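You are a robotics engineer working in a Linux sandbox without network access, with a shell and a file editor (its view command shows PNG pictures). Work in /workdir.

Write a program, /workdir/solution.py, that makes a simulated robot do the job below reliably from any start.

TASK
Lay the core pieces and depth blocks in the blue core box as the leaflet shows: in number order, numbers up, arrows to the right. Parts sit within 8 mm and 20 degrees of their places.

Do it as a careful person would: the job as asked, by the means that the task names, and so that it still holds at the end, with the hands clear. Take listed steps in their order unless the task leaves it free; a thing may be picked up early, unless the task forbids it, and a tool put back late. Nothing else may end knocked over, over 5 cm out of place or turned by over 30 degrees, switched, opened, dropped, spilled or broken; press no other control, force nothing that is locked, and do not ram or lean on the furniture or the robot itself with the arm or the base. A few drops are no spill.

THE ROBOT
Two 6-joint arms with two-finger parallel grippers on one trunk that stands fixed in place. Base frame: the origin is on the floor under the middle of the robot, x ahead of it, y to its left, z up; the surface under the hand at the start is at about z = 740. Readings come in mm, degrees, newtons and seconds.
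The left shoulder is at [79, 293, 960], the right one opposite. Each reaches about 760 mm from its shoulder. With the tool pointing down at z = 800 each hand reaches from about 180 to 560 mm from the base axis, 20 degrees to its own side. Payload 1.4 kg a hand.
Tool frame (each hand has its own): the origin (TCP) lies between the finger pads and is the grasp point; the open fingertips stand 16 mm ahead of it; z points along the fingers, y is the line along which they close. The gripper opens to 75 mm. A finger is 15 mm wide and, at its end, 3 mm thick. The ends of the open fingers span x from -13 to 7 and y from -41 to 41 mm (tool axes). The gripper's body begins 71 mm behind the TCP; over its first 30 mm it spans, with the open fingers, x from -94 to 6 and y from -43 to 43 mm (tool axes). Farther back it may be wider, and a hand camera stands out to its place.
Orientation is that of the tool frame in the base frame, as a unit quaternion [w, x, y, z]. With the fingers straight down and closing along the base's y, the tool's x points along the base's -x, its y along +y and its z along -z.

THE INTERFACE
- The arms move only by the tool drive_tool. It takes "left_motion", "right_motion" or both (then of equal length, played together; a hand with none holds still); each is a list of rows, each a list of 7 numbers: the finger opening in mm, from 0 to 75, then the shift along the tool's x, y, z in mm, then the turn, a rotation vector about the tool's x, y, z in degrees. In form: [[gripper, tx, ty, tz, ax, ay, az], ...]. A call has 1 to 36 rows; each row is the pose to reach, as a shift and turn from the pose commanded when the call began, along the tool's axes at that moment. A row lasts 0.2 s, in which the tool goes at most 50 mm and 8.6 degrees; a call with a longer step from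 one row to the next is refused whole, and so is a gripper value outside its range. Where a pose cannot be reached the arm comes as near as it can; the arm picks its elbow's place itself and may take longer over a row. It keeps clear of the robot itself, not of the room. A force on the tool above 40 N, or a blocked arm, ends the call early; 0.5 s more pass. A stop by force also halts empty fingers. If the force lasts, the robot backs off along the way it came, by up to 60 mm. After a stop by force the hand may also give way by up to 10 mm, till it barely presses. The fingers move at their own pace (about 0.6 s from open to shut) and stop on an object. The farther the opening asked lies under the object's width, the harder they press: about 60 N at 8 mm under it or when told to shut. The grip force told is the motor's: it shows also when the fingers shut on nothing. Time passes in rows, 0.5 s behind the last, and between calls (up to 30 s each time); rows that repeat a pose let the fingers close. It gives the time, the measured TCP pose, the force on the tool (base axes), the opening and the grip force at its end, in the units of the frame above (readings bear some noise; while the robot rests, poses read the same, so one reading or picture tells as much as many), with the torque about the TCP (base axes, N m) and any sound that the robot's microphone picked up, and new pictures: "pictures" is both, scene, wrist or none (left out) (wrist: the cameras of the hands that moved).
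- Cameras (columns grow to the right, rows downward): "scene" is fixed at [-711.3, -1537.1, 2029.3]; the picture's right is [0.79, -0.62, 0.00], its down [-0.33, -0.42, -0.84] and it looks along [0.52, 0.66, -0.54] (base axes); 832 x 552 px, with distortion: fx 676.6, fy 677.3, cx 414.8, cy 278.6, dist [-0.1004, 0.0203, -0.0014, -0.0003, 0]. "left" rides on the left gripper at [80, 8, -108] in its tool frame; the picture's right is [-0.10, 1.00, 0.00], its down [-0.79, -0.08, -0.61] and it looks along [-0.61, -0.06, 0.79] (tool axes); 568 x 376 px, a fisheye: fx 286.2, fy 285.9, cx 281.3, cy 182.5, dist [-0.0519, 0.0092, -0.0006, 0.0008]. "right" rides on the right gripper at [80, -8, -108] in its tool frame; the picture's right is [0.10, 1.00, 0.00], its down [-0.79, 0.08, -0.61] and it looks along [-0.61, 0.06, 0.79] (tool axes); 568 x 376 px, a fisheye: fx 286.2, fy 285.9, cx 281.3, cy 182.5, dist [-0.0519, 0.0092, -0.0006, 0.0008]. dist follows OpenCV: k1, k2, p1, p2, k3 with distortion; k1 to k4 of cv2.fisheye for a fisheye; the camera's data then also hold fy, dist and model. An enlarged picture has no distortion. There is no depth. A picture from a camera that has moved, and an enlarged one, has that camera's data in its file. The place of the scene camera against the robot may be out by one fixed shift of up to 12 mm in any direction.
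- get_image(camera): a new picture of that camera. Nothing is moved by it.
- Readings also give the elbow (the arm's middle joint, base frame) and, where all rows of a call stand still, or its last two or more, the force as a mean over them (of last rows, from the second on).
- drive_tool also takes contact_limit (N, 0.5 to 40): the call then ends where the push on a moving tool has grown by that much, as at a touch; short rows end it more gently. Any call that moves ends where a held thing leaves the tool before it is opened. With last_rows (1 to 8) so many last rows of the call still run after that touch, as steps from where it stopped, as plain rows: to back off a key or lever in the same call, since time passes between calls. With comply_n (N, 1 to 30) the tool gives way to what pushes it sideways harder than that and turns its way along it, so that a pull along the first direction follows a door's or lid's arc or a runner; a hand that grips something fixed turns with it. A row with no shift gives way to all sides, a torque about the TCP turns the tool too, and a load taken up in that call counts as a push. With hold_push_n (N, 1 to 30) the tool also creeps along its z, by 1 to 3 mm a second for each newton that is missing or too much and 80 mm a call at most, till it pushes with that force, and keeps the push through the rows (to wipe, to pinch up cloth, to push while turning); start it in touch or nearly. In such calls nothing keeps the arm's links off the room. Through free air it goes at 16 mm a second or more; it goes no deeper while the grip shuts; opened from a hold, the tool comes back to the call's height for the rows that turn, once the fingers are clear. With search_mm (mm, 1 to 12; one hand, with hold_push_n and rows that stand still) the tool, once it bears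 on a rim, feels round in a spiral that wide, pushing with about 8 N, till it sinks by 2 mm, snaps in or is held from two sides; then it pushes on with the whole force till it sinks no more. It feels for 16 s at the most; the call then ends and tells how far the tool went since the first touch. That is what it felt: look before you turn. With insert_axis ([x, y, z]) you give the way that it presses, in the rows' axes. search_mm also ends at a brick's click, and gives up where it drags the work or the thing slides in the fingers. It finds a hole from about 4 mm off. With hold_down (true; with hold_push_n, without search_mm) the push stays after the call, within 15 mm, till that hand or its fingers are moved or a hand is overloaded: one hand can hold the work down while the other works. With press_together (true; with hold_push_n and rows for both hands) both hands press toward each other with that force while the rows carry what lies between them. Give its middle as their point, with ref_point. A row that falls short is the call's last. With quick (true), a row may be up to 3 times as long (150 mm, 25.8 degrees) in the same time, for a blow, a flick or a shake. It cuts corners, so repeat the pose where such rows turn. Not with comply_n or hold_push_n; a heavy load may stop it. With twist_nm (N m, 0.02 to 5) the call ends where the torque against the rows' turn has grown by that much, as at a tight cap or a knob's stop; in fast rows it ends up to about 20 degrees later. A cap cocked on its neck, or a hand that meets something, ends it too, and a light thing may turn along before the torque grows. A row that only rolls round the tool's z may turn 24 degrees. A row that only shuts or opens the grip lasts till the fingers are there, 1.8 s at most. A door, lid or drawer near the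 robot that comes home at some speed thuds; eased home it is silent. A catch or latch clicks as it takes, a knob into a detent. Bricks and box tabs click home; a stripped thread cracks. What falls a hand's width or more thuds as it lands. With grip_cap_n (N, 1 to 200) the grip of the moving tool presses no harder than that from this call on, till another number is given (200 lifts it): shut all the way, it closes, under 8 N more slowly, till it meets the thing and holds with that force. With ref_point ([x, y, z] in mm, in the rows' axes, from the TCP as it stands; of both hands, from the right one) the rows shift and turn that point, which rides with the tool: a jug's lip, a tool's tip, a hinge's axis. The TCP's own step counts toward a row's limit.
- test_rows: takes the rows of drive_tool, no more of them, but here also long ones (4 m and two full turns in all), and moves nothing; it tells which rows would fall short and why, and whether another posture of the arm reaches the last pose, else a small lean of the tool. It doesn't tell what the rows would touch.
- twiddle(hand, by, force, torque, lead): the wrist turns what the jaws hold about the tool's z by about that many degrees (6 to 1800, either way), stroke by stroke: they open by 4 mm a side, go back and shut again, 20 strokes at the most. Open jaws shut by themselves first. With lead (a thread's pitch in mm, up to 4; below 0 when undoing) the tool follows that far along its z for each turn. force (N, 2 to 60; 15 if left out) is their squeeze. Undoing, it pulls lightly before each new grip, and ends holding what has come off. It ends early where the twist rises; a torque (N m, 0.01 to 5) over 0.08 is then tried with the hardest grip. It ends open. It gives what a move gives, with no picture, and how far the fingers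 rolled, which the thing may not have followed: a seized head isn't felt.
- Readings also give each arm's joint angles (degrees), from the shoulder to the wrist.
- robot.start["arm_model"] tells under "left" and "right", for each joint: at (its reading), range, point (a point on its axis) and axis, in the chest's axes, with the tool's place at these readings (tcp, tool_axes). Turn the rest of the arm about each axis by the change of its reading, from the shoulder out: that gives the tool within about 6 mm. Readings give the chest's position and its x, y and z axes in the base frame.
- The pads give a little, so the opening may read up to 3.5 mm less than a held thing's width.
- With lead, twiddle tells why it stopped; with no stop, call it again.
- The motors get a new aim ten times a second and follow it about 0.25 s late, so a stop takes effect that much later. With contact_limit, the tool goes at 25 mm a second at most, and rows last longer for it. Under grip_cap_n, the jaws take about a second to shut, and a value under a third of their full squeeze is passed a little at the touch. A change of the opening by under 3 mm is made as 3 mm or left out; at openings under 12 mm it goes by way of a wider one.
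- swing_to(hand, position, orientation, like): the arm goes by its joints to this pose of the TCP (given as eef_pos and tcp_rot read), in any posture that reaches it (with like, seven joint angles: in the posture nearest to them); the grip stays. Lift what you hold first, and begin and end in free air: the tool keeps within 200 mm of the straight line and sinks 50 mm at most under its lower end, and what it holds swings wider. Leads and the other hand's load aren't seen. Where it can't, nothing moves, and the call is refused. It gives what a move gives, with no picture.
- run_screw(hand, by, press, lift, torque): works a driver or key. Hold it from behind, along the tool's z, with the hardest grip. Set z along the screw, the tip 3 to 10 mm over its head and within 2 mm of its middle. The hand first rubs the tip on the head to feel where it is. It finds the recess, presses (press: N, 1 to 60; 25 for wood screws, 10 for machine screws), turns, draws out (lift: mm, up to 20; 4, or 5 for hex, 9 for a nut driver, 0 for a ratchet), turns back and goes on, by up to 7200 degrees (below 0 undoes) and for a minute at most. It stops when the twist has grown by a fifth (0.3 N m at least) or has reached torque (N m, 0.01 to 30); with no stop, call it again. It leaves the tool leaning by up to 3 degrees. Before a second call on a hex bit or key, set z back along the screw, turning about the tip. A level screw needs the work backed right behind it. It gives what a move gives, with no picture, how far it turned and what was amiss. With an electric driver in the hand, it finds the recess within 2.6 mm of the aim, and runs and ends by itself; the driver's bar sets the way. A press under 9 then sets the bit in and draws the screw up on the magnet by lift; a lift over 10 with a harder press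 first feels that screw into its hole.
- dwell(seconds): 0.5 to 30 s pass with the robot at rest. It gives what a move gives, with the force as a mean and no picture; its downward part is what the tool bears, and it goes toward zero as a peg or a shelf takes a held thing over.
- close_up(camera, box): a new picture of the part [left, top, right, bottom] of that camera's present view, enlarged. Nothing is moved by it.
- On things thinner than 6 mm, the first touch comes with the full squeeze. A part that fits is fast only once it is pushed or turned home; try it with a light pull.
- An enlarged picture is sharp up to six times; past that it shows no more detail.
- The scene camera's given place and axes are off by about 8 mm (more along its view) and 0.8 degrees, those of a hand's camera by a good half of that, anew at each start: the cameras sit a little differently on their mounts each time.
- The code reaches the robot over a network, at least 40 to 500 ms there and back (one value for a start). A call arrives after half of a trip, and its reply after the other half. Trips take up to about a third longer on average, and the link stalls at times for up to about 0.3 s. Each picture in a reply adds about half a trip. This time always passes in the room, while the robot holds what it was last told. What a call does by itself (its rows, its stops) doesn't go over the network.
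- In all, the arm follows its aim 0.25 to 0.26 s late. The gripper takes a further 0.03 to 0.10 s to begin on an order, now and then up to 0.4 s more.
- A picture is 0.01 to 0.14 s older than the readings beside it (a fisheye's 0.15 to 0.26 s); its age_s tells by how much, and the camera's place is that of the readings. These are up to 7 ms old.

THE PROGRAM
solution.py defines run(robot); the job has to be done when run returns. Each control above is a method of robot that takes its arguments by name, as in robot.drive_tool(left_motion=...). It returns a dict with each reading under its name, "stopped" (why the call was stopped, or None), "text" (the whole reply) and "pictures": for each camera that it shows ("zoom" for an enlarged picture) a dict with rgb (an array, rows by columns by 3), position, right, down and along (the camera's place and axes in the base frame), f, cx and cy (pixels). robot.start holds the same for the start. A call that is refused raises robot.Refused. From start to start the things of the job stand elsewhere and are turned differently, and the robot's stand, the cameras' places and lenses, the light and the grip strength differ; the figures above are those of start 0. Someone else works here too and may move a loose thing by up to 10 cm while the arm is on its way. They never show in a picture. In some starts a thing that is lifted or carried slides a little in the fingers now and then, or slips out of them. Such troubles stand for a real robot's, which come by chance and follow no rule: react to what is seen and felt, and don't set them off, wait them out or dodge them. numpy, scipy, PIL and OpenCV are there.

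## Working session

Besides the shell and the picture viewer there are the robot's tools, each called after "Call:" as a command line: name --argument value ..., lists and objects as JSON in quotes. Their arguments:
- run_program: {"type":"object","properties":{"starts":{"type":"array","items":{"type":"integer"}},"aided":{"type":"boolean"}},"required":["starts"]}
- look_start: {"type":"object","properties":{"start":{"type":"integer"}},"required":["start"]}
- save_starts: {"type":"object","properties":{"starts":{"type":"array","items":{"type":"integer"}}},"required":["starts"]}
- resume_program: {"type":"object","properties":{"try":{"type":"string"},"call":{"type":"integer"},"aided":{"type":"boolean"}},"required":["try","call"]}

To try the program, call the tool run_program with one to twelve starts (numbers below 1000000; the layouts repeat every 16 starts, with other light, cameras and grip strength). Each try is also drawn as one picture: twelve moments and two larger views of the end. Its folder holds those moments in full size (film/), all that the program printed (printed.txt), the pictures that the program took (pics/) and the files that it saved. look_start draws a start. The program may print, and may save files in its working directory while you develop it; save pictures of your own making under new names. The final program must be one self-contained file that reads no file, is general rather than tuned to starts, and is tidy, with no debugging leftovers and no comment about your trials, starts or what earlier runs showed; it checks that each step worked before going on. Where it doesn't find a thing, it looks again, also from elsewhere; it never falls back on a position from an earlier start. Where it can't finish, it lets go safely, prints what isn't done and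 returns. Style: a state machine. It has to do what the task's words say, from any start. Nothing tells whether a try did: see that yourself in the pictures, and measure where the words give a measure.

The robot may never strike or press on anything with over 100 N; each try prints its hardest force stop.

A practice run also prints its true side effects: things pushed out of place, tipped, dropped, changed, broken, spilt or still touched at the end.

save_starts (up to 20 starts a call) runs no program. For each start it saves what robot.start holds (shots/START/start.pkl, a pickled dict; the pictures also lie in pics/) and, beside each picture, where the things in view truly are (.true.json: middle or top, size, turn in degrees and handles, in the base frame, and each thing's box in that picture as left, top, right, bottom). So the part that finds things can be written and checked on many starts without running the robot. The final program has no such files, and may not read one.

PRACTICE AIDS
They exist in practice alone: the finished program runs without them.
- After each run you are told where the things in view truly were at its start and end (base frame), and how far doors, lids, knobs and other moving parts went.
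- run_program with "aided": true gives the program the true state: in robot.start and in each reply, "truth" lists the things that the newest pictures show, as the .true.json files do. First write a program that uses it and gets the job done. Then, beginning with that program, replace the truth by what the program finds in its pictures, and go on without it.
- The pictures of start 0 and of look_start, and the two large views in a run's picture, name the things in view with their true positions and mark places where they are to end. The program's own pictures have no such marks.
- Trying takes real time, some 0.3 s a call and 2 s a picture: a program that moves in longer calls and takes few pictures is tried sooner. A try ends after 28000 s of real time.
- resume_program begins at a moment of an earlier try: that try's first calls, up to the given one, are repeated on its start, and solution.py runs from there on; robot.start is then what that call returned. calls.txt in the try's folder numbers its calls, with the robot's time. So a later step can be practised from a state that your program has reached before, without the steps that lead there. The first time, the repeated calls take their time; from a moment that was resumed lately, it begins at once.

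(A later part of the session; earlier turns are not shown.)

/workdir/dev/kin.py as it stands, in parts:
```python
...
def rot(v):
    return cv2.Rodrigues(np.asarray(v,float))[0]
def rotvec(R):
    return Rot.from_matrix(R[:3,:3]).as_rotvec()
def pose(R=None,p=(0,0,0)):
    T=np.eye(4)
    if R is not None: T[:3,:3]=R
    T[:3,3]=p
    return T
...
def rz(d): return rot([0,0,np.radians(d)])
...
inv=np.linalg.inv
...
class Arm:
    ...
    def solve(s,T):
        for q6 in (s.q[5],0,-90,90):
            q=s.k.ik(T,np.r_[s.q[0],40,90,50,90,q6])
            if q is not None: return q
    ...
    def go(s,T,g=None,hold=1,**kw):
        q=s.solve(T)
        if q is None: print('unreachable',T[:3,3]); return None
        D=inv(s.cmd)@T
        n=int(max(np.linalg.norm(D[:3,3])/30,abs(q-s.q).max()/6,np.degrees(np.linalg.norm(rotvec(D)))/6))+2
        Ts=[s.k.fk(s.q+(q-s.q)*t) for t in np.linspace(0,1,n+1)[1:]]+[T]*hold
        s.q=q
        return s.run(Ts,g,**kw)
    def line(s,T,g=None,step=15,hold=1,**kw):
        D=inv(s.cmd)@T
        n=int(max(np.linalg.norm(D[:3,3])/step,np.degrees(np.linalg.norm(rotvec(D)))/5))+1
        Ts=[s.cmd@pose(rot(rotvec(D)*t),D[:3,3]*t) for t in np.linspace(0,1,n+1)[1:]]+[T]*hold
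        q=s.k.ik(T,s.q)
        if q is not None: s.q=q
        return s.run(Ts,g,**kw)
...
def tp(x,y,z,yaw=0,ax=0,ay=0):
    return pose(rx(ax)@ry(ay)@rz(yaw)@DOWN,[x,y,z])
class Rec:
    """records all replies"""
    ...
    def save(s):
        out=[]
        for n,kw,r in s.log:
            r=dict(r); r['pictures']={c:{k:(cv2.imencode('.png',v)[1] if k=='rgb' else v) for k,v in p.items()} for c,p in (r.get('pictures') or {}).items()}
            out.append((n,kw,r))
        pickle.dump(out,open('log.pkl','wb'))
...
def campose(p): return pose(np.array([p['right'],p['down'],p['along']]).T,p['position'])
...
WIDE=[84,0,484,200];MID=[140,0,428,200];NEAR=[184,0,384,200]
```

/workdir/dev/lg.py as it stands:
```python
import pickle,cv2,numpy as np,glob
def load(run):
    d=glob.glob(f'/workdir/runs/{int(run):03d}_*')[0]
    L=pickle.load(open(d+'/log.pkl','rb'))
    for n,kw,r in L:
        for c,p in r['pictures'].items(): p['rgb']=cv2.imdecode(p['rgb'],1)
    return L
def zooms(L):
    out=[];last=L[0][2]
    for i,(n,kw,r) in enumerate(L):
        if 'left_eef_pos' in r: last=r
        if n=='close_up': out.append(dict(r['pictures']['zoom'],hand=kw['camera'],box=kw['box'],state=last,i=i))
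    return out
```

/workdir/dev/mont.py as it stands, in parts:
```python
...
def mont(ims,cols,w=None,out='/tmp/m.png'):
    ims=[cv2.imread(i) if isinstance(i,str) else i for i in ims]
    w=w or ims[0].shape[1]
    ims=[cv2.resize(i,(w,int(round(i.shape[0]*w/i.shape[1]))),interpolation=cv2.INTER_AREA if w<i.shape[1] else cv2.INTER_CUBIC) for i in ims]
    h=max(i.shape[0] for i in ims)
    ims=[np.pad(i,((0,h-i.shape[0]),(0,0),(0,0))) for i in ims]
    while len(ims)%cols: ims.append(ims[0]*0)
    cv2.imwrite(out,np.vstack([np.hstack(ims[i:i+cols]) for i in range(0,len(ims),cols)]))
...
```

View /tmp/m.png

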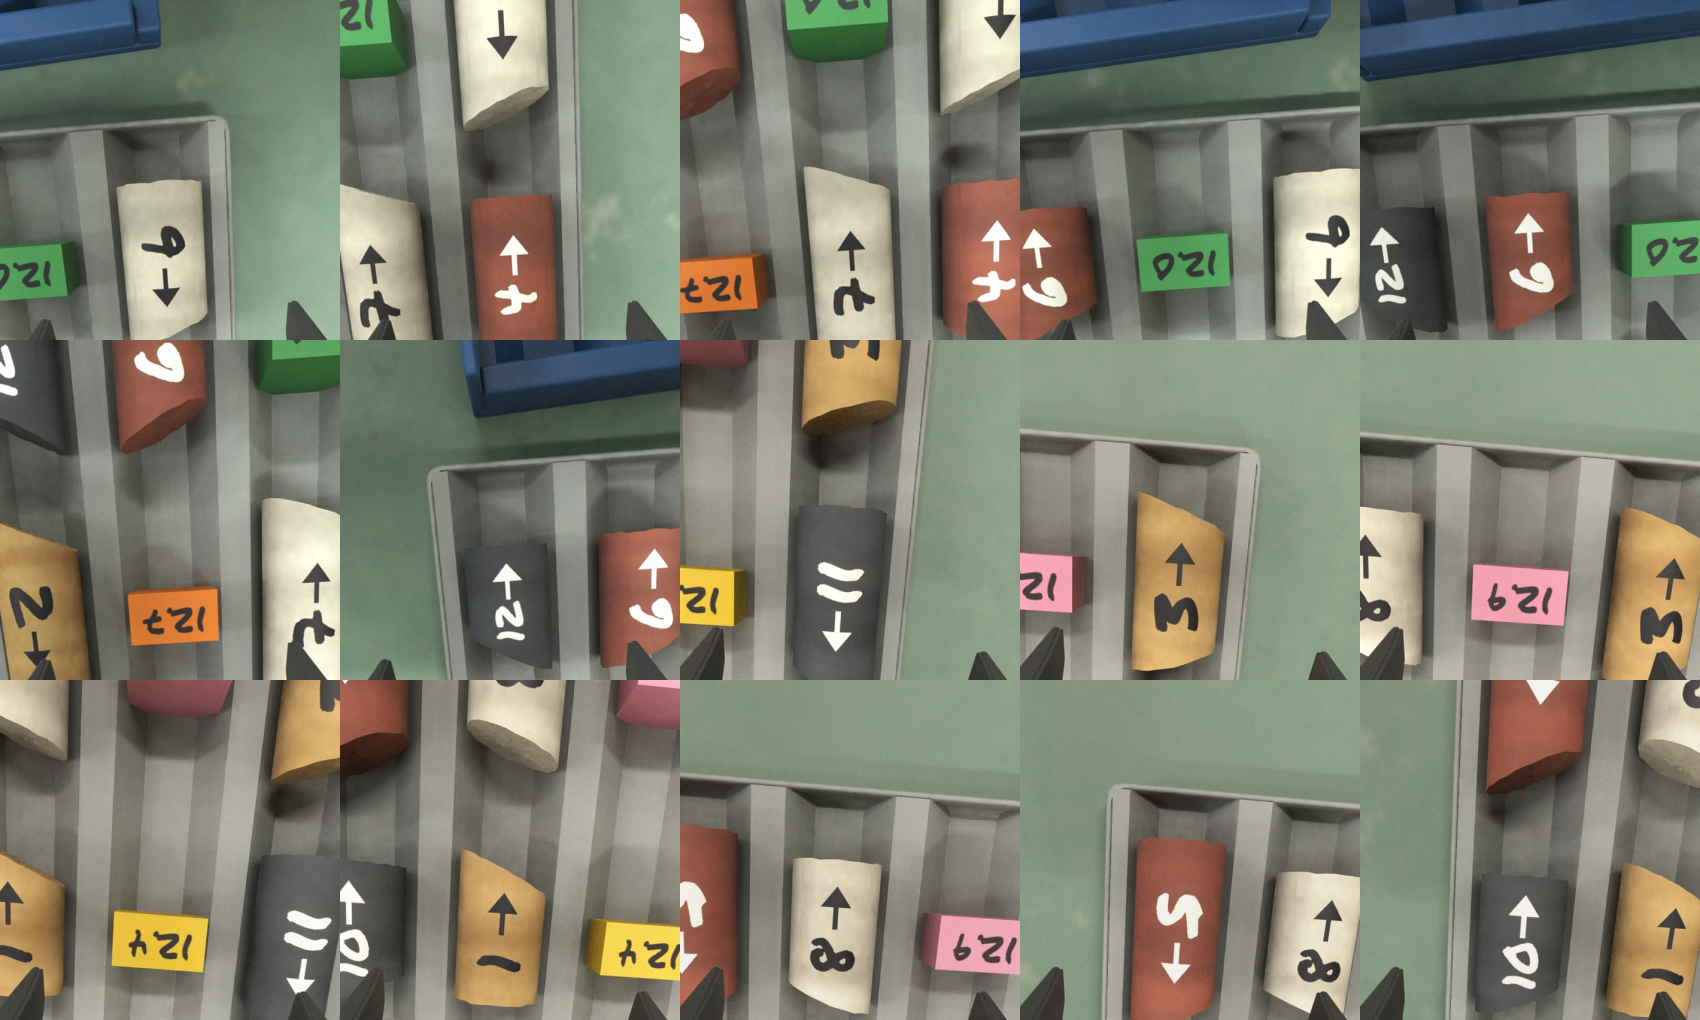

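View /tmp/m2.png

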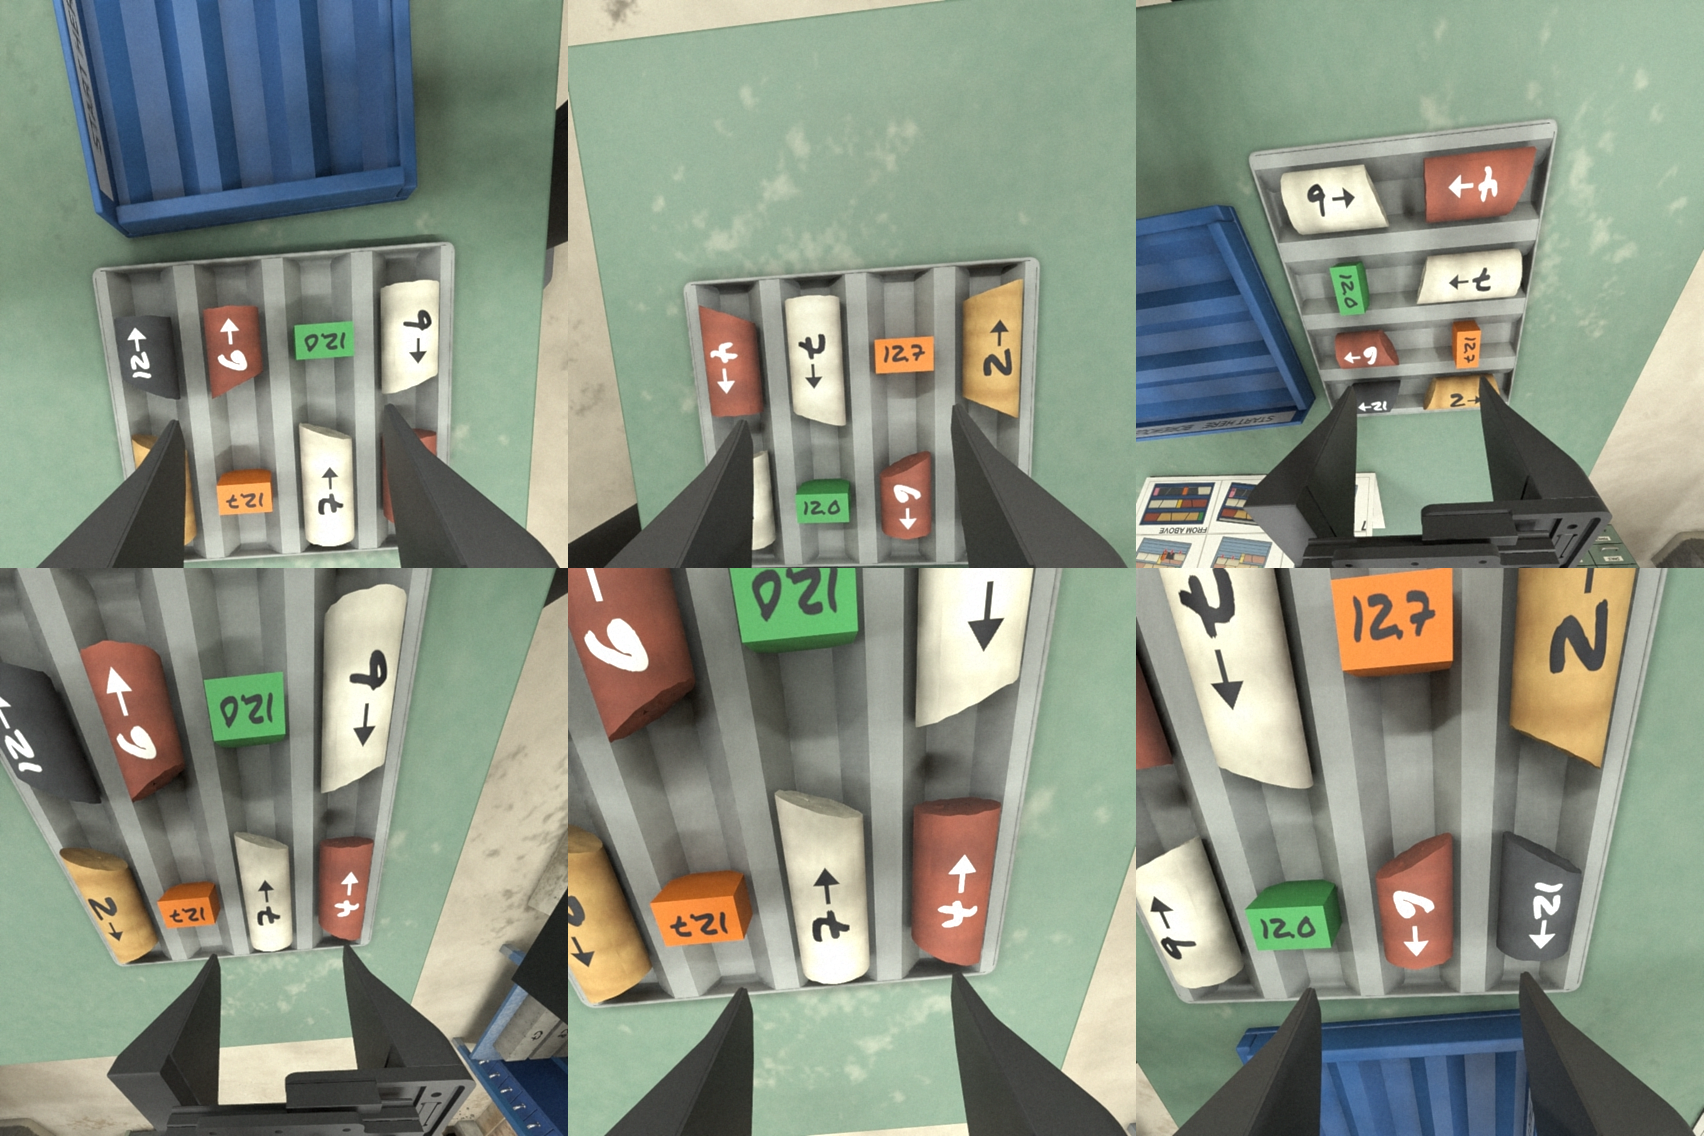

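```bash
cd /workdir/dev; cat > vis0.py <<'EOF'
from kin import *
from scipy.ndimage import gaussian_filter1d
def apply(T,P): return P@T[:3,:3].T+T[:3,3]
def unit(v): return v/np.linalg.norm(v,axis=-1,keepdims=True)
class Bar:
    """convex section (y,z) counter-clockwise, extruded along x between two upright, slanted planes"""
    def __init__(s,section,x0,x1,s0=0,s1=0,step=5,n=None):
        S=np.array(section,float); k=len(S)
        A=np.c_[x0+s0*S[:,0],S]; B=np.c_[x1+s1*S[:,0],S]
        d=np.roll(S,-1,0)-S
        N=np.vstack([unit(np.c_[np.zeros(k),d[:,1],-d[:,0]]),unit(np.array([[-1,s0,0],[1,-s1,0]],float))])
        s.normal=N; s.offset=(N*np.vstack([A,A[0],B[0]])).sum(1); s.corners=np.vstack([A,B])
        E=[]
        for i in range(k):
            j=(i+1)%k
            E+=[(A[i],B[i],(i-1)%k,i),(A[i],A[j],i,k),(B[i],B[j],i,k+1)]
        P=[];D=[];F=[];s.n=n or [max(1,round(np.linalg.norm(b-a)/step)) for a,b,_,_ in E]
        for (a,b,f,g),m in zip(E,s.n):
            P.append(a+(b-a)*((np.arange(m)+.5)/m)[:,None]); D+=[unit(b-a)]*m; F+=[(f,g)]*m
        s.P=np.vstack(P); s.D=np.array(D); s.F=np.array(F)
        s.crease=(N[s.F[:,0]]*N[s.F[:,1]]).sum(1)<0.9
    def edges(s,eye):
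        front=(s.normal@eye>s.offset)[s.F]
        return (front[:,0]!=front[:,1])|(front[:,0]&s.crease)
    def hides(s,eye,P,grow):
        num=s.offset+grow-s.normal@eye; den=(P-eye)@s.normal.T
        t=num/np.where(abs(den)<1e-9,1e-9,den)
        enter=np.where(den<0,t,0).max(1); leave=np.where(den<0,1,t).min(1)
        return enter<np.minimum(leave,1)
def rect(y0,y1,z0,z1): return [(y0,z0),(y1,z0),(y1,z1),(y0,z1)]
def rib(y,top,foot,z0,z1): return [(y-foot,z0),(y+foot,z0),(y+top,z1),(y-top,z1)]
def halfrib(y,sg,top,foot,z0,z1):
    return [(y,z0),(y+foot,z0),(y+top,z1),(y,z1)] if sg>0 else [(y-foot,z0),(y,z0),(y,z1),(y-top,z1)]
def circle(r,a0=0,a1=360,n=48):
    a=np.radians(np.arange(a0,a1,360/n)); return np.c_[r*np.cos(a),r*np.sin(a)]
G0=dict(L=179.5,Li=167.5,yf=-111,yfi=-99,yb=111,ybi=105,he=30,hf=24,hb=60,hr=18,zf=4,top=8,foot=21,yr=3,
        tL=120,tW=139,trim=2.5,th=20,thr=18,ttop=8,tfoot=21,tzf=4,r=21,bw=21,bh=23,bl=12)
def box_bars(g):
    L,Li=g['L'],g['Li']; a=(g['top'],g['foot'],g['zf'],g['hr'])
    return [(rect(g['yf'],g['yfi'],0,g['hf']),-L,L),(rect(g['ybi'],g['yb'],0,g['hb']),-L,L),
      (rect(g['yfi'],g['ybi'],0,g['he']),-L,-Li),(rect(g['yfi'],g['ybi'],0,g['he']),Li,L),
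      (rib(g['yr']-34,*a),-Li,Li),(rib(g['yr']+34,*a),-Li,Li),(halfrib(g['yr']-102,1,*a),-Li,Li),(halfrib(g['yr']+102,-1,*a),-Li,Li)]
def tray_bars(g):
    L,W,t,h=g['tL'],g['tW'],g['trim'],g['th']; a=(g['ttop'],g['tfoot'],g['tzf'],g['thr']);Li=L-t
    return [(rect(-W,t-W,0,h),-L,L),(rect(W-t,W,0,h),-L,L),(rect(t-W,W-t,0,h),-L,-Li),(rect(t-W,W-t,0,h),Li,L)]+[(rib(y,*a),-Li,Li) for y in (-68,0,68)]+[(halfrib(-136,1,*a),-Li,Li),(halfrib(136,-1,*a),-Li,Li)]
# name: (rock, row, x0, x1, s0, s1)
PL={'green':('green',0,-165.5,-141.5,0,0),'1':('sandstone',0,-139.5,-77.3,0,.404),'2':('sandstone',0,-75.3,12.6,.404,-.268),'3':('sandstone',0,14.6,85.2,-.268,.344),'4':('mudstone',0,87.2,165.5,.344,0),
'5':('mudstone',1,-165.5,-82,0,-.424),'6':('mudstone',1,-80,-21.5,-.424,0),'yellow':('yellow',1,-19.5,4.5,0,0),'7':('limestone',1,6.5,99,0,.306),'8':('limestone',1,101,165.5,.306,0),
'9':('limestone',2,-165.5,-93,0,-.344),'10':('shale',2,-91,-30.5,-.344,0),'orange':('orange',2,-28.5,-4.5,0,0),'11':('shale',2,-2.5,83,0,.445),'12':('shale',2,85,139.5,.445,0),'pink':('pink',2,141.5,165.5,0,0)}
SIZE={'1':71,'2':103,'3':84,'4':87,'5':93,'6':67,'7':99,'8':72,'9':81,'10':68,'11':96,'12':64}
for k,v in PL.items():
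    if k.isdigit(): G0['l'+k]=v[3]-v[2];G0['a'+k]=v[4];G0['b'+k]=v[5]
def part_bars(k,g):
    if k.isdigit(): return [(circle(g['r']),-g['l'+k]/2,g['l'+k]/2,g['a'+k],g['b'+k])]
    return [(np.vstack([circle(g['bw'],180,361,24),[(g['bw'],g['bh']),(-g['bw'],g['bh'])]]),-g['bl'],g['bl'])]
class Body:
    def __init__(s,name,bars,T,step=5):
        s.name=name;s.T=T;s.bars=[Bar(*b,step=step) for b in bars]
    def hides(s,eye,P,grow):
        I=inv(s.T);e=apply(I,eye);Q=apply(I,P)
        return np.any([b.hides(e,Q,grow) for b in s.bars],0)
class View:
    def __init__(s,z):
        s.z=z;s.f=z['f'];s.c=np.array([z['cx'],z['cy']]);s.rgb=z['rgb'];s.read=campose(z);s.read[:3,:3]=Rot.from_matrix(s.read[:3,:3]).as_matrix();s.T=s.read.copy()
        s.im=np.log(cv2.GaussianBlur(s.rgb.astype(np.float32),(0,0),.7)+25)
        s.mask=np.ones(s.rgb.shape[:2],np.uint8);s.mask[[0,1,-2,-1]]=0;s.mask[:,[0,1,-2,-1]]=0
    def proj(s,P,T=None):
        Q=apply(inv(s.T if T is None else T),P); return s.f*Q[...,:2]/np.maximum(Q[...,2:],1)+s.c
    def at(s,uv,im=None):
        uv=uv.astype(np.float32); return cv2.remap(s.im if im is None else im,uv[...,0],uv[...,1],cv2.INTER_LINEAR,borderMode=cv2.BORDER_REPLICATE)
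    def samples(s,b,others):
        eye=s.T[:3,3];e=apply(inv(b.T),eye)
        idx=np.where(np.concatenate([x.edges(e) for x in b.bars]))[0]
        P=apply(b.T,np.vstack([x.P for x in b.bars])[idx]);D=np.vstack([x.D for x in b.bars])[idx]@b.T[:3,:3].T
        uv=s.proj(P);u=np.clip(uv.round().astype(int),0,np.array(s.mask.shape[::-1])-1)
        ok=s.mask[u[:,1],u[:,0]]>0; idx,P,D=idx[ok],P[ok],D[ok]
        Pn=P+unit(eye-P)*1.0
        ok=~b.hides(eye,Pn,-.1)
        for o in others:
            if o is not b: ok&=~o.hides(eye,Pn,1.5 if len(o.bars)==1 else 0)
        return idx[ok],P[ok],D[ok]
    def search(s,P,D,R):
        uv=s.proj(P);t=unit(s.proj(P+D*.5)-uv);n=np.c_[t[:,1],-t[:,0]]
        o=np.arange(-R-1,R+1.01,.5)
        pr=sum(s.at(uv[:,None]+o[:,None]*n[:,None]+k*t[:,None]) for k in (-1.5,0,1.5))/3
        g=np.linalg.norm(pr[:,2:]-pr[:,:-2],axis=2);o=o[1:-1]
        pk=(g[:,1:-1]>=g[:,:-2])&(g[:,1:-1]>g[:,2:])
        w=np.where(pk,np.minimum(g[:,1:-1],.12)+.1*g[:,1:-1],0)*np.exp(-.5*(o[1:-1]/R*1.5)**2)
        k=w.argmax(1)+1;i=np.arange(len(P))
        a,b,c=g[i,k-1],g[i,k],g[i,k+1]
        off=o[k]+.25*(a-c)/np.minimum(a-2*b+c,-1e-6)
        return uv+off[:,None]*n,n,np.where(pk.any(1),b,0)
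    def align(s,bodies,others,Rs,prior=(20,5)):
        T0=s.T.copy()
        for R in Rs:
            S=[s.samples(b,others) for b in bodies];P=np.vstack([x[1] for x in S]);D=np.vstack([x[2] for x in S])
            m,n,g=s.search(P,D,R);ok=g>.025;P,m,n=P[ok],m[ok],n[ok]
            for it in range(6):
                Q=apply(inv(s.T),P);r=((m-s.proj(P))*n).sum(1)
                a=np.c_[n*s.f/Q[:,2:],-(n*Q[:,:2]).sum(1)*s.f/Q[:,2]**2];Jm=-np.c_[a,np.cross(Q,a)]
                w=1/(1+(r/max(.4,R/4))**2)**2
                E=inv(T0)@s.T;e=np.r_[E[:3,3],rotvec(E)];W=np.diag(np.repeat([1/prior[0],1/np.radians(prior[1])],3)**2)*R**2
                d=np.linalg.solve(Jm.T@(Jm*w[:,None])+W,Jm.T@(w*r)-W@e)
                s.T=s.T@pose(rot(d[3:]),d[:3])
        return (abs(r)<1).sum()/len(ok),np.median(abs(r)),len(ok)
    def draw(s,bodies,k=2):
        im=cv2.resize(s.rgb[...,::-1],None,fx=k,fy=k,interpolation=cv2.INTER_CUBIC)
        for b in bodies:
            _,P,D=s.samples(b,bodies)
            for u in (s.proj(P)+.5)*k-.5: cv2.circle(im,tuple((u*8).round().astype(int).tolist()),8,(255,0,255),-1,cv2.LINE_AA,3)
        return im
def truth_world(start,g=G0):
    T={}
    for c in ['scene','left','right']:
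        for t in json.load(open(f'/workdir/shots/{start}/pics/000_{c}.true.json'))['things']: T[(t['name'].split()[0],t['size'][0])]=t
    W={}
    for k,v in PL.items():
        t=T.get((v[0],SIZE.get(k,24)))
        if t is None: t=dict(centre=np.array(T[('limestone',72)]['centre'])+[-68,0,1],yaw=-90)
        M=pose(rz(t['yaw']),[t['centre'][0],t['centre'][1],765])@pose(None,[(abs(v[4])-abs(v[5]))*21/2,0,0])
        W[k]=Body(k,part_bars(k,g),M,3)
    t=T[('core',359)];W['box']=Body('box',box_bars(g),pose(rz(t['yaw']),t['centre'][:2]+[740]))
    o=np.array(T[('shale',64)]['centre'])-[542,222,765]
    W['trayL']=Body('trayL',tray_bars(g),pose(rz(-90),o+[440,277,740]));W['trayR']=Body('trayR',tray_bars(g),pose(rz(-90),o+[440,-391,740]))
    return W
EOF
cat > c1.py <<'EOF'
from vis0 import *; from lg import *; from mont import mont
from scipy.optimize import minimize
W=truth_world(0);B=list(W.values())
Z=zooms(load(6));Z=[z for z in Z if z['box'][0]!=200 or z['hand']=='left']
L5=load(5)
COL={'sandstone':(215,170,95),'mudstone':(160,75,55),'green':(70,170,85),'yellow':(250,205,50),'orange':(245,130,40),'pink':(245,150,170),'box':(55,95,150)}
def chroma(a): l=np.log(np.asarray(a,np.float32)+10); return l-l.mean(-1,keepdims=True)
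def init(v):
    c=chroma(v.rgb);maps={k:np.exp(-((c-chroma(x))**2).sum(-1)/2/.15**2).astype(np.float32) for k,x in COL.items()}
    pts=[]
    for k,b in W.items():
        if k in PL and PL[k][0] in COL: pts.append((PL[k][0],apply(b.T,b.bars[0].corners[::3]*[.7,.7,.3]+[0,0,12])))
    pts.append(('box',apply(W['box'].T,np.array([(x,y,20) for x in np.linspace(-170,170,12) for y in np.linspace(-100,100,8)]))))
    x=np.zeros(6)
    for sg in (16,8,4):
        mb={k:cv2.GaussianBlur(m,(0,0),sg*v.f/400) for k,m in maps.items()}
        def T(x): return v.read@pose(rot(np.radians(x[3:])),x[:3]*4)
        def f(x): return -sum(v.at(v.proj(P,T(x))[None],mb[k]).mean() for k,P in pts)+.004*(x**2).sum()
        x=minimize(f,x,method='Powell',options=dict(xtol=.05,ftol=1e-3)).x
    v.T=T(x)
V=[View(z) for z in zooms(load(6))]
for i,v in enumerate(V):
    init(v); P=[b for k,b in W.items() if k in PL]
    k=v.f/400
    q=v.align(P,B,[int(r*k)+1 for r in (14,10,8,6,4,3,2,2)])
    E=v.T@inv(v.read)
    print(i,v.z['hand'],v.z['box'][0],np.round(q,2),(v.T[:3,3]-v.read[:3,3]).round(1),np.degrees(rotvec(E)).round(1))
pickle.dump([v.T for v in V],open('T6.pkl','wb'))
mont([V[i].draw(B) for i in (1,4)],2,850)
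EOF
time python3 c1.py
```

```text
0 left 84 [8.20e-01 3.40e-01 8.15e+02] [ 6.7 -1.3  5.9] [-0.3  2.   1.4]
1 left 140 [7.80e-01 3.40e-01 8.15e+02] [ 7.7 -2.8  5.4] [-0.1  2.1  1.4]
2 left 84 [7.40e-01 3.10e-01 8.17e+02] [0.4 4.5 8.2] [1.1 0.9 1.6]
3 left 140 [7.00e-01 4.20e-01 8.16e+02] [5.9 8.8 5.5] [0.4 1.9 1.7]
4 left 84 [5.40e-01 6.20e-01 9.02e+02] [-17.   -1.2   0.7] [-0.3 -1.5  1.4]
5 left 140 [7.70e-01 3.70e-01 8.99e+02] [-2.7 -1.2  7.5] [-0.1  2.   1.3]
6 left 84 [8.20e-01 3.60e-01 8.34e+02] [ 6.4 -6.2  3.4] [-0.4  1.6  1.3]
7 left 140 [7.60e-01 3.70e-01 6.17e+02] [ 6.9 -6.5  3.4] [-0.4  1.7  1.3]
8 left 84 [7.40e-01 2.60e-01 8.65e+02] [0.6 9.2 5.3] [1.2 2.4 1.6]
9 left 140 [7.60e-01 3.00e-01 6.79e+02] [0.5 9.5 5.2] [1.1 2.4 1.6]
10 left 200 [  0.54   0.56 154.  ] [-1.   2.9 -5.9] [-1.8 -0.7  1.4]
11 left 200 [  0.41   1.06 283.  ] [ 4.7 -5.5  6. ] [-0.5  0.2 -0.2]
12 left 200 [  0.72   0.37 360.  ] [ 8.8 -4.2  6.5] [-0.7  1.9  1.5]
13 left 200 [  0.73   0.31 196.  ] [8.4 2.9 5.2] [-1.6  2.3  1.5]
14 left 200 [  0.66   0.53 224.  ] [4.7 2.7 4.6] [-1.1  1.2  1.9]
15 left 200 [  0.67   0.42 363.  ] [ 9.7 -3.8  5.7] [-0.6  2.1  1.6]
16 left 200 [  0.36   0.4  123.  ] [ 8.6 -2.   4.2] [-0.5 -2.2  1.4]
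17 right 84 [7.40e-01 3.20e-01 8.29e+02] [ 0.8 -3.7 -6.2] [ 1.2  0.5 -0.7]
18 right 140 [6.70e-01 4.60e-01 8.29e+02] [ 2.5 -2.8 -6. ] [ 1.   0.7 -0.8]
19 right 84 [7.10e-01 2.90e-01 8.04e+02] [-0.  -0.8 -3.3] [ 0.5  0.2 -0.8]
20 right 140 [6.60e-01 3.80e-01 8.04e+02] [ 0.6 -0.3 -3.5] [ 0.4  0.3 -0.8]
21 right 84 [7.60e-01 3.30e-01 8.82e+02] [ 2.  -0.4 -2.1] [ 0.5  0.6 -1.3]
22 right 140 [5.90e-01 7.20e-01 8.53e+02] [ -5.    1.7 -10.1] [ 0.4 -1.3 -1.3]
23 right 84 [5.20e-01 6.00e-01 7.76e+02] [-3.1  6.9 -5.5] [-0.8 -0.  -2. ]
24 right 140 [7.20e-01 4.40e-01 5.17e+02] [-1.3  1.  -3.8] [ 0.1  0.6 -1.2]
25 right 84 [6.20e-01 4.70e-01 8.66e+02] [14.5 -2.3  1.7] [ 1.1  4.  -0.9]
26 right 140 [5.90e-01 6.40e-01 6.48e+02] [16.  -3.   1.2] [ 1.   4.3 -0.9]
27 right 200 [  0.73   0.35 241.  ] [ 1.9 -1.6 -4.3] [ 0.2  0.6 -1.2]
28 right 200 [  0.29   1.56 159.  ] [-5.   2.3  0.2] [-0.  -1.   1.9]
29 right 200 [  0.69   0.27 216.  ] [-2.1  6.6 -5.6] [-0.6 -0.  -1. ]
30 right 200 [  0.44   0.65 390.  ] [ 8.6 -2.  11. ] [ 0.2  2.5 -0.8]
31 right 200 [  0.63   0.41 357.  ] [ 0.2 -0.7 -4.6] [ 0.4  0.1 -0.8]
32 right 200 [  0.43   0.52 242.  ] [-16.1   6.1   2.9] [-0.6 -2.1 -1.3]
33 right 200 [  0.81   0.24 154.  ] [-0.6  0.  -5.7] [ 0.2  0.3 -0.8]
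34 right 200 [  0.58   0.41 274.  ] [ 1.4 -1.7 -5.5] [ 0.5  0.6 -0.9]
real	0m19.985s
user	0m19.205s
sys	0m0.657s
```

View /tmp/m.png

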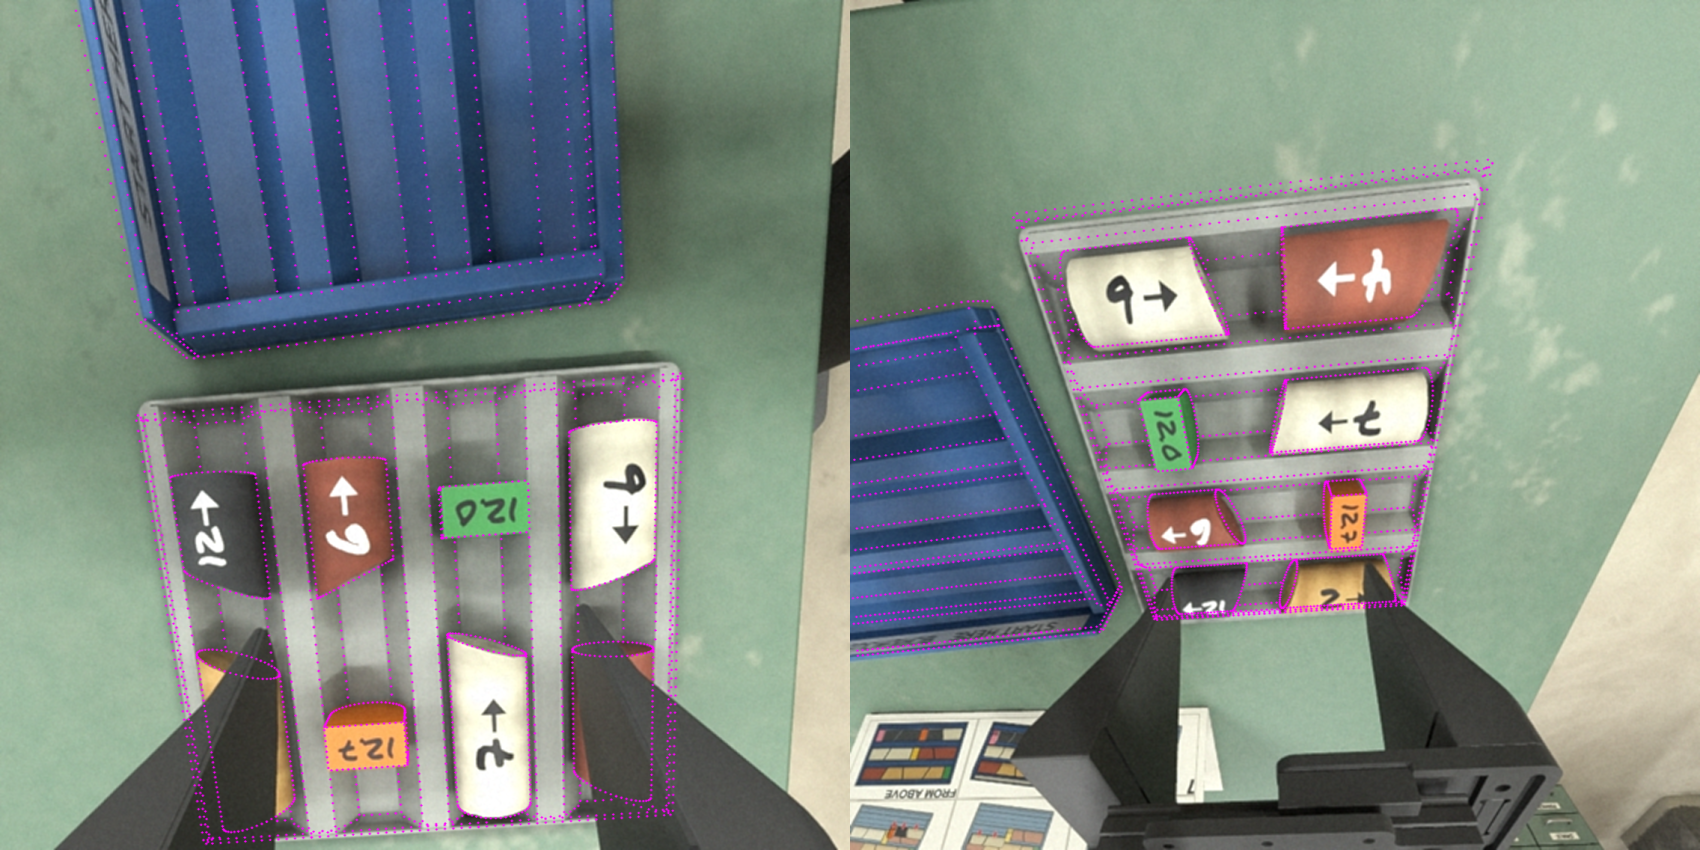

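```bash
cd /workdir; cat > dev/e1.py <<'EOF'
def run(robot):
    robot=Rec(robot)
    L=Arm(robot,'left');R=Arm(robot,'right')
    b=[t for t in robot.start['truth'] if t['name']=='core box'][0]['centre']
    bx,by=b[:2]
    L.go(tp(260,480,980));R.go(tp(260,-480,980))
    rng=np.random.default_rng(int(bx))
    for A in (L,R):
        s=1 if A is L else -1
        A.go(tp(380,by+s*520,900,90*s,0))
        for g in (75,58,42,20,0):
            A.run([A.cmd]*3,g=g); robot.close_up(camera=A.h,box=[150,110,420,330])
        A.g=75
        n=0
        while n<20:
            y=by+s*rng.uniform(-60,420); yaw=rng.choice([90,-90])
            T=tp(bx+rng.uniform(-110,70),y,rng.choice([830,850,880,930]),yaw,s*rng.choice([0,0,10,-15]),rng.choice([0,0,-10]))
            if A.solve(T) is None: continue
            n+=1
            A.go(T); robot.close_up(camera=A.h,box=WIDE)
        T=tp(bx-40,by+s*110,850,-90*s)
        for d in ([25,0,0],[-25,0,0],[0,25,0],[0,-25,0],[0,0,25],[0,0,-25]):
            A.go(pose(None,d)@T); A.line(T); robot.close_up(camera=A.h,box=WIDE)
        for d in (15,-15):
            A.go(T@pose(rz(d))); A.line(T); robot.close_up(camera=A.h,box=WIDE)
        A.go(tp(260,480*s,980))
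    robot.save()
EOF
cat dev/kin.py dev/e1.py > solution.py
```

```text
(no output)
```

Call:
run_program --starts '[0,3,14]' --aided true

```text
start 0: the program ran to its end; ended at 315 s after 154 calls; force stops 0; side effects: none; picture: runs/007_start0/film.png
truly, at the start (base frame, mm): core box middle [453.0, -58.0, 770.0], turned -87.0 degrees; green depth block middle [406.0, 217.0, 766.0], turned -90.0 degrees; sandstone core piece middle [474.0, -342.0, 765.0], turned -90.0 degrees; sandstone core piece middle [542.0, 331.0, 765.0], turned 90.0 degrees; sandstone core piece middle [338.0, -454.0, 765.0], turned -90.0 degrees; mudstone core piece middle [338.0, 337.0, 765.0], turned -90.0 degrees; mudstone core piece middle [542.0, -448.0, 765.0], turned 90.0 degrees; mudstone core piece middle [474.0, 222.0, 765.0], turned -90.0 degrees; yellow depth block middle [406.0, -337.0, 766.0], turned -90.0 degrees; limestone core piece middle [406.0, 330.0, 765.0], turned -90.0 degrees; limestone core piece middle [474.0, -450.0, 765.0], turned -90.0 degrees; limestone core piece middle [338.0, 221.0, 765.0], turned 90.0 degrees; shale core piece middle [542.0, -333.0, 765.0], turned -90.0 degrees; orange depth block middle [474.0, 333.0, 766.0], turned -90.0 degrees; shale core piece middle [338.0, -332.0, 765.0], turned 90.0 degrees; shale core piece middle [542.0, 222.0, 765.0], turned -90.0 degrees
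truly, at the end (base frame, mm): core box middle [453.0, -58.0, 770.0], turned -87.0 degrees; green depth block middle [406.0, 217.0, 766.0], turned -90.0 degrees; sandstone core piece middle [474.0, -342.0, 765.0], turned -90.0 degrees; sandstone core piece middle [542.0, 331.0, 765.0], turned 90.0 degrees; sandstone core piece middle [338.0, -454.0, 765.0], turned -90.0 degrees; mudstone core piece middle [338.0, 337.0, 765.0], turned -90.0 degrees; mudstone core piece middle [542.0, -448.0, 765.0], turned 90.0 degrees; mudstone core piece middle [474.0, 222.0, 765.0], turned -90.0 degrees; yellow depth block middle [406.0, -337.0, 766.0], turned -90.0 degrees; limestone core piece middle [406.0, 330.0, 765.0], turned -90.0 degrees; limestone core piece middle [474.0, -450.0, 765.0], turned -90.0 degrees; limestone core piece middle [338.0, 221.0, 765.0], turned 90.0 degrees; shale core piece middle [542.0, -333.0, 765.0], turned -90.0 degrees; orange depth block middle [474.0, 333.0, 766.0], turned -90.0 degrees; shale core piece middle [338.0, -332.0, 765.0], turned 90.0 degrees; shale core piece middle [542.0, 222.0, 765.0], turned -90.0 degrees

start 3: the program ran to its end; ended at 266 s after 154 calls; force stops 0; side effects: none; picture: runs/007_start3/film.png
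truly, at the start (base frame, mm): core box middle [381.0, 51.0, 770.0], turned -89.0 degrees; green depth block middle [306.0, 317.0, 766.0], turned -90.0 degrees; sandstone core piece middle [374.0, -242.0, 765.0], turned -90.0 degrees; sandstone core piece middle [442.0, 431.0, 765.0], turned 90.0 degrees; sandstone core piece middle [238.0, -354.0, 765.0], turned -90.0 degrees; mudstone core piece middle [238.0, 437.0, 765.0], turned -90.0 degrees; mudstone core piece middle [442.0, -348.0, 765.0], turned 90.0 degrees; mudstone core piece middle [374.0, 322.0, 765.0], turned -90.0 degrees; yellow depth block middle [306.0, -237.0, 766.0], turned -90.0 degrees; limestone core piece middle [306.0, 430.0, 765.0], turned -90.0 degrees; limestone core piece middle [374.0, -350.0, 765.0], turned -90.0 degrees; limestone core piece middle [238.0, 321.0, 765.0], turned 90.0 degrees; shale core piece middle [442.0, -233.0, 765.0], turned -90.0 degrees; orange depth block middle [374.0, 433.0, 766.0], turned -90.0 degrees; shale core piece middle [238.0, -232.0, 765.0], turned 90.0 degrees; shale core piece middle [442.0, 322.0, 765.0], turned -90.0 degrees
truly, at the end (base frame, mm): core box middle [381.0, 51.0, 770.0], turned -89.0 degrees; green depth block middle [306.0, 317.0, 766.0], turned -90.0 degrees; sandstone core piece middle [374.0, -242.0, 765.0], turned -90.0 degrees; sandstone core piece middle [442.0, 431.0, 765.0], turned 90.0 degrees; sandstone core piece middle [238.0, -354.0, 765.0], turned -90.0 degrees; mudstone core piece middle [238.0, 437.0, 765.0], turned -90.0 degrees; mudstone core piece middle [442.0, -348.0, 765.0], turned 90.0 degrees; mudstone core piece middle [374.0, 322.0, 765.0], turned -90.0 degrees; yellow depth block middle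 [306.0, -237.0, 766.0], turned -90.0 degrees; limestone core piece middle [306.0, 430.0, 765.0], turned -90.0 degrees; limestone core piece middle [374.0, -350.0, 765.0], turned -90.0 degrees; limestone core piece middle [238.0, 321.0, 765.0], turned 90.0 degrees; shale core piece middle [442.0, -233.0, 765.0], turned -90.0 degrees; orange depth block middle [374.0, 433.0, 766.0], turned -90.0 degrees; shale core piece middle [238.0, -232.0, 765.0], turned 90.0 degrees; shale core piece middle [442.0, 322.0, 765.0], turned -90.0 degrees

start 14: the program ran to its end; ended at 288 s after 155 calls; force stops 0; side effects: none; picture: runs/007_start14/film.png
truly, at the start (base frame, mm): core box middle [418.0, -14.0, 770.0], turned -87.0 degrees; green depth block middle [356.0, 267.0, 766.0], turned -90.0 degrees; sandstone core piece middle [424.0, -292.0, 765.0], turned -90.0 degrees; sandstone core piece middle [492.0, 381.0, 765.0], turned 90.0 degrees; sandstone core piece middle [288.0, -404.0, 765.0], turned -90.0 degrees; mudstone core piece middle [288.0, 387.0, 765.0], turned -90.0 degrees; mudstone core piece middle [492.0, -398.0, 765.0], turned 90.0 degrees; mudstone core piece middle [424.0, 272.0, 765.0], turned -90.0 degrees; yellow depth block middle [356.0, -287.0, 766.0], turned -90.0 degrees; limestone core piece middle [356.0, 380.0, 765.0], turned -90.0 degrees; limestone core piece middle [424.0, -400.0, 765.0], turned -90.0 degrees; limestone core piece middle [288.0, 271.0, 765.0], turned 90.0 degrees; shale core piece middle [492.0, -283.0, 765.0], turned -90.0 degrees; orange depth block middle [424.0, 383.0, 766.0], turned -90.0 degrees; shale core piece middle [288.0, -282.0, 765.0], turned 90.0 degrees; shale core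 piece middle [492.0, 272.0, 765.0], turned -90.0 degrees
truly, at the end (base frame, mm): core box middle [418.0, -14.0, 770.0], turned -87.0 degrees; green depth block middle [356.0, 267.0, 766.0], turned -90.0 degrees; sandstone core piece middle [424.0, -292.0, 765.0], turned -90.0 degrees; sandstone core piece middle [492.0, 381.0, 765.0], turned 90.0 degrees; sandstone core piece middle [288.0, -404.0, 765.0], turned -90.0 degrees; mudstone core piece middle [288.0, 387.0, 765.0], turned -90.0 degrees; mudstone core piece middle [492.0, -398.0, 765.0], turned 90.0 degrees; mudstone core piece middle [424.0, 272.0, 765.0], turned -90.0 degrees; yellow depth block middle [356.0, -287.0, 766.0], turned -90.0 degrees; limestone core piece middle [356.0, 380.0, 765.0], turned -90.0 degrees; limestone core piece middle [424.0, -400.0, 765.0], turned -90.0 degrees; limestone core piece middle [288.0, 271.0, 765.0], turned 90.0 degrees; shale core piece middle [492.0, -283.0, 765.0], turned -90.0 degrees; orange depth block middle [424.0, 383.0, 766.0], turned -90.0 degrees; shale core piece middle [288.0, -282.0, 765.0], turned 90.0 degrees; shale core piece middle [492.0, 272.0, 765.0], turned -90.0 degrees
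```

```bash
cd /workdir/dev; sed -i 's/^def load(run):/def load(run,st="*"):/; s/_\*.)\[0\]/_start{st}'"'"')[0]/' lg.py; head -4 lg.py; python3 - <<'EOF'
from lg import *; from mont import mont
ims=[]
for st in (0,3):
    Z=[z for z in zooms(load(7,st)) if z['box'][0]==150]
    print([(z['state'][z['hand']+'_finger_gap'],z['state'][z['hand']+'_finger_force']) for z in Z],Z[0]['f'],Z[0]['cx'],Z[0]['cy'])
    ims+=[Z[i]['rgb'][...,::-1] for i in ((0,2,4) if st==0 else (5,7,9))]
mont([(255*(i/255)**.6).astype(np.uint8) for i in ims],3,568)
EOF
```

```text
import pickle,cv2,numpy as np,glob
def load(run,st="*"):
    d=glob.glob(f'/workdir/runs/{int(run):03d}_start{st}')[0]
    L=pickle.load(open(d+'/log.pkl','rb'))
[(75.0, 0.0), (58.0, 0.0), (42.0, 0.0), (20.0, 0.0), (0.0, 45.2), (75.0, 0.1), (58.0, 0.1), (42.0, 0.1), (20.0, 0.0), (0.0, 46.2)] 483.1 274.2 196.9
[(75.0, 0.1), (57.9, 0.1), (42.0, 0.0), (20.1, 0.0), (0.0, 40.2), (75.0, 0.0), (57.9, 0.1), (42.0, 0.0), (20.1, 0.1), (0.0, 40.4)] 483.1 274.2 196.9
```

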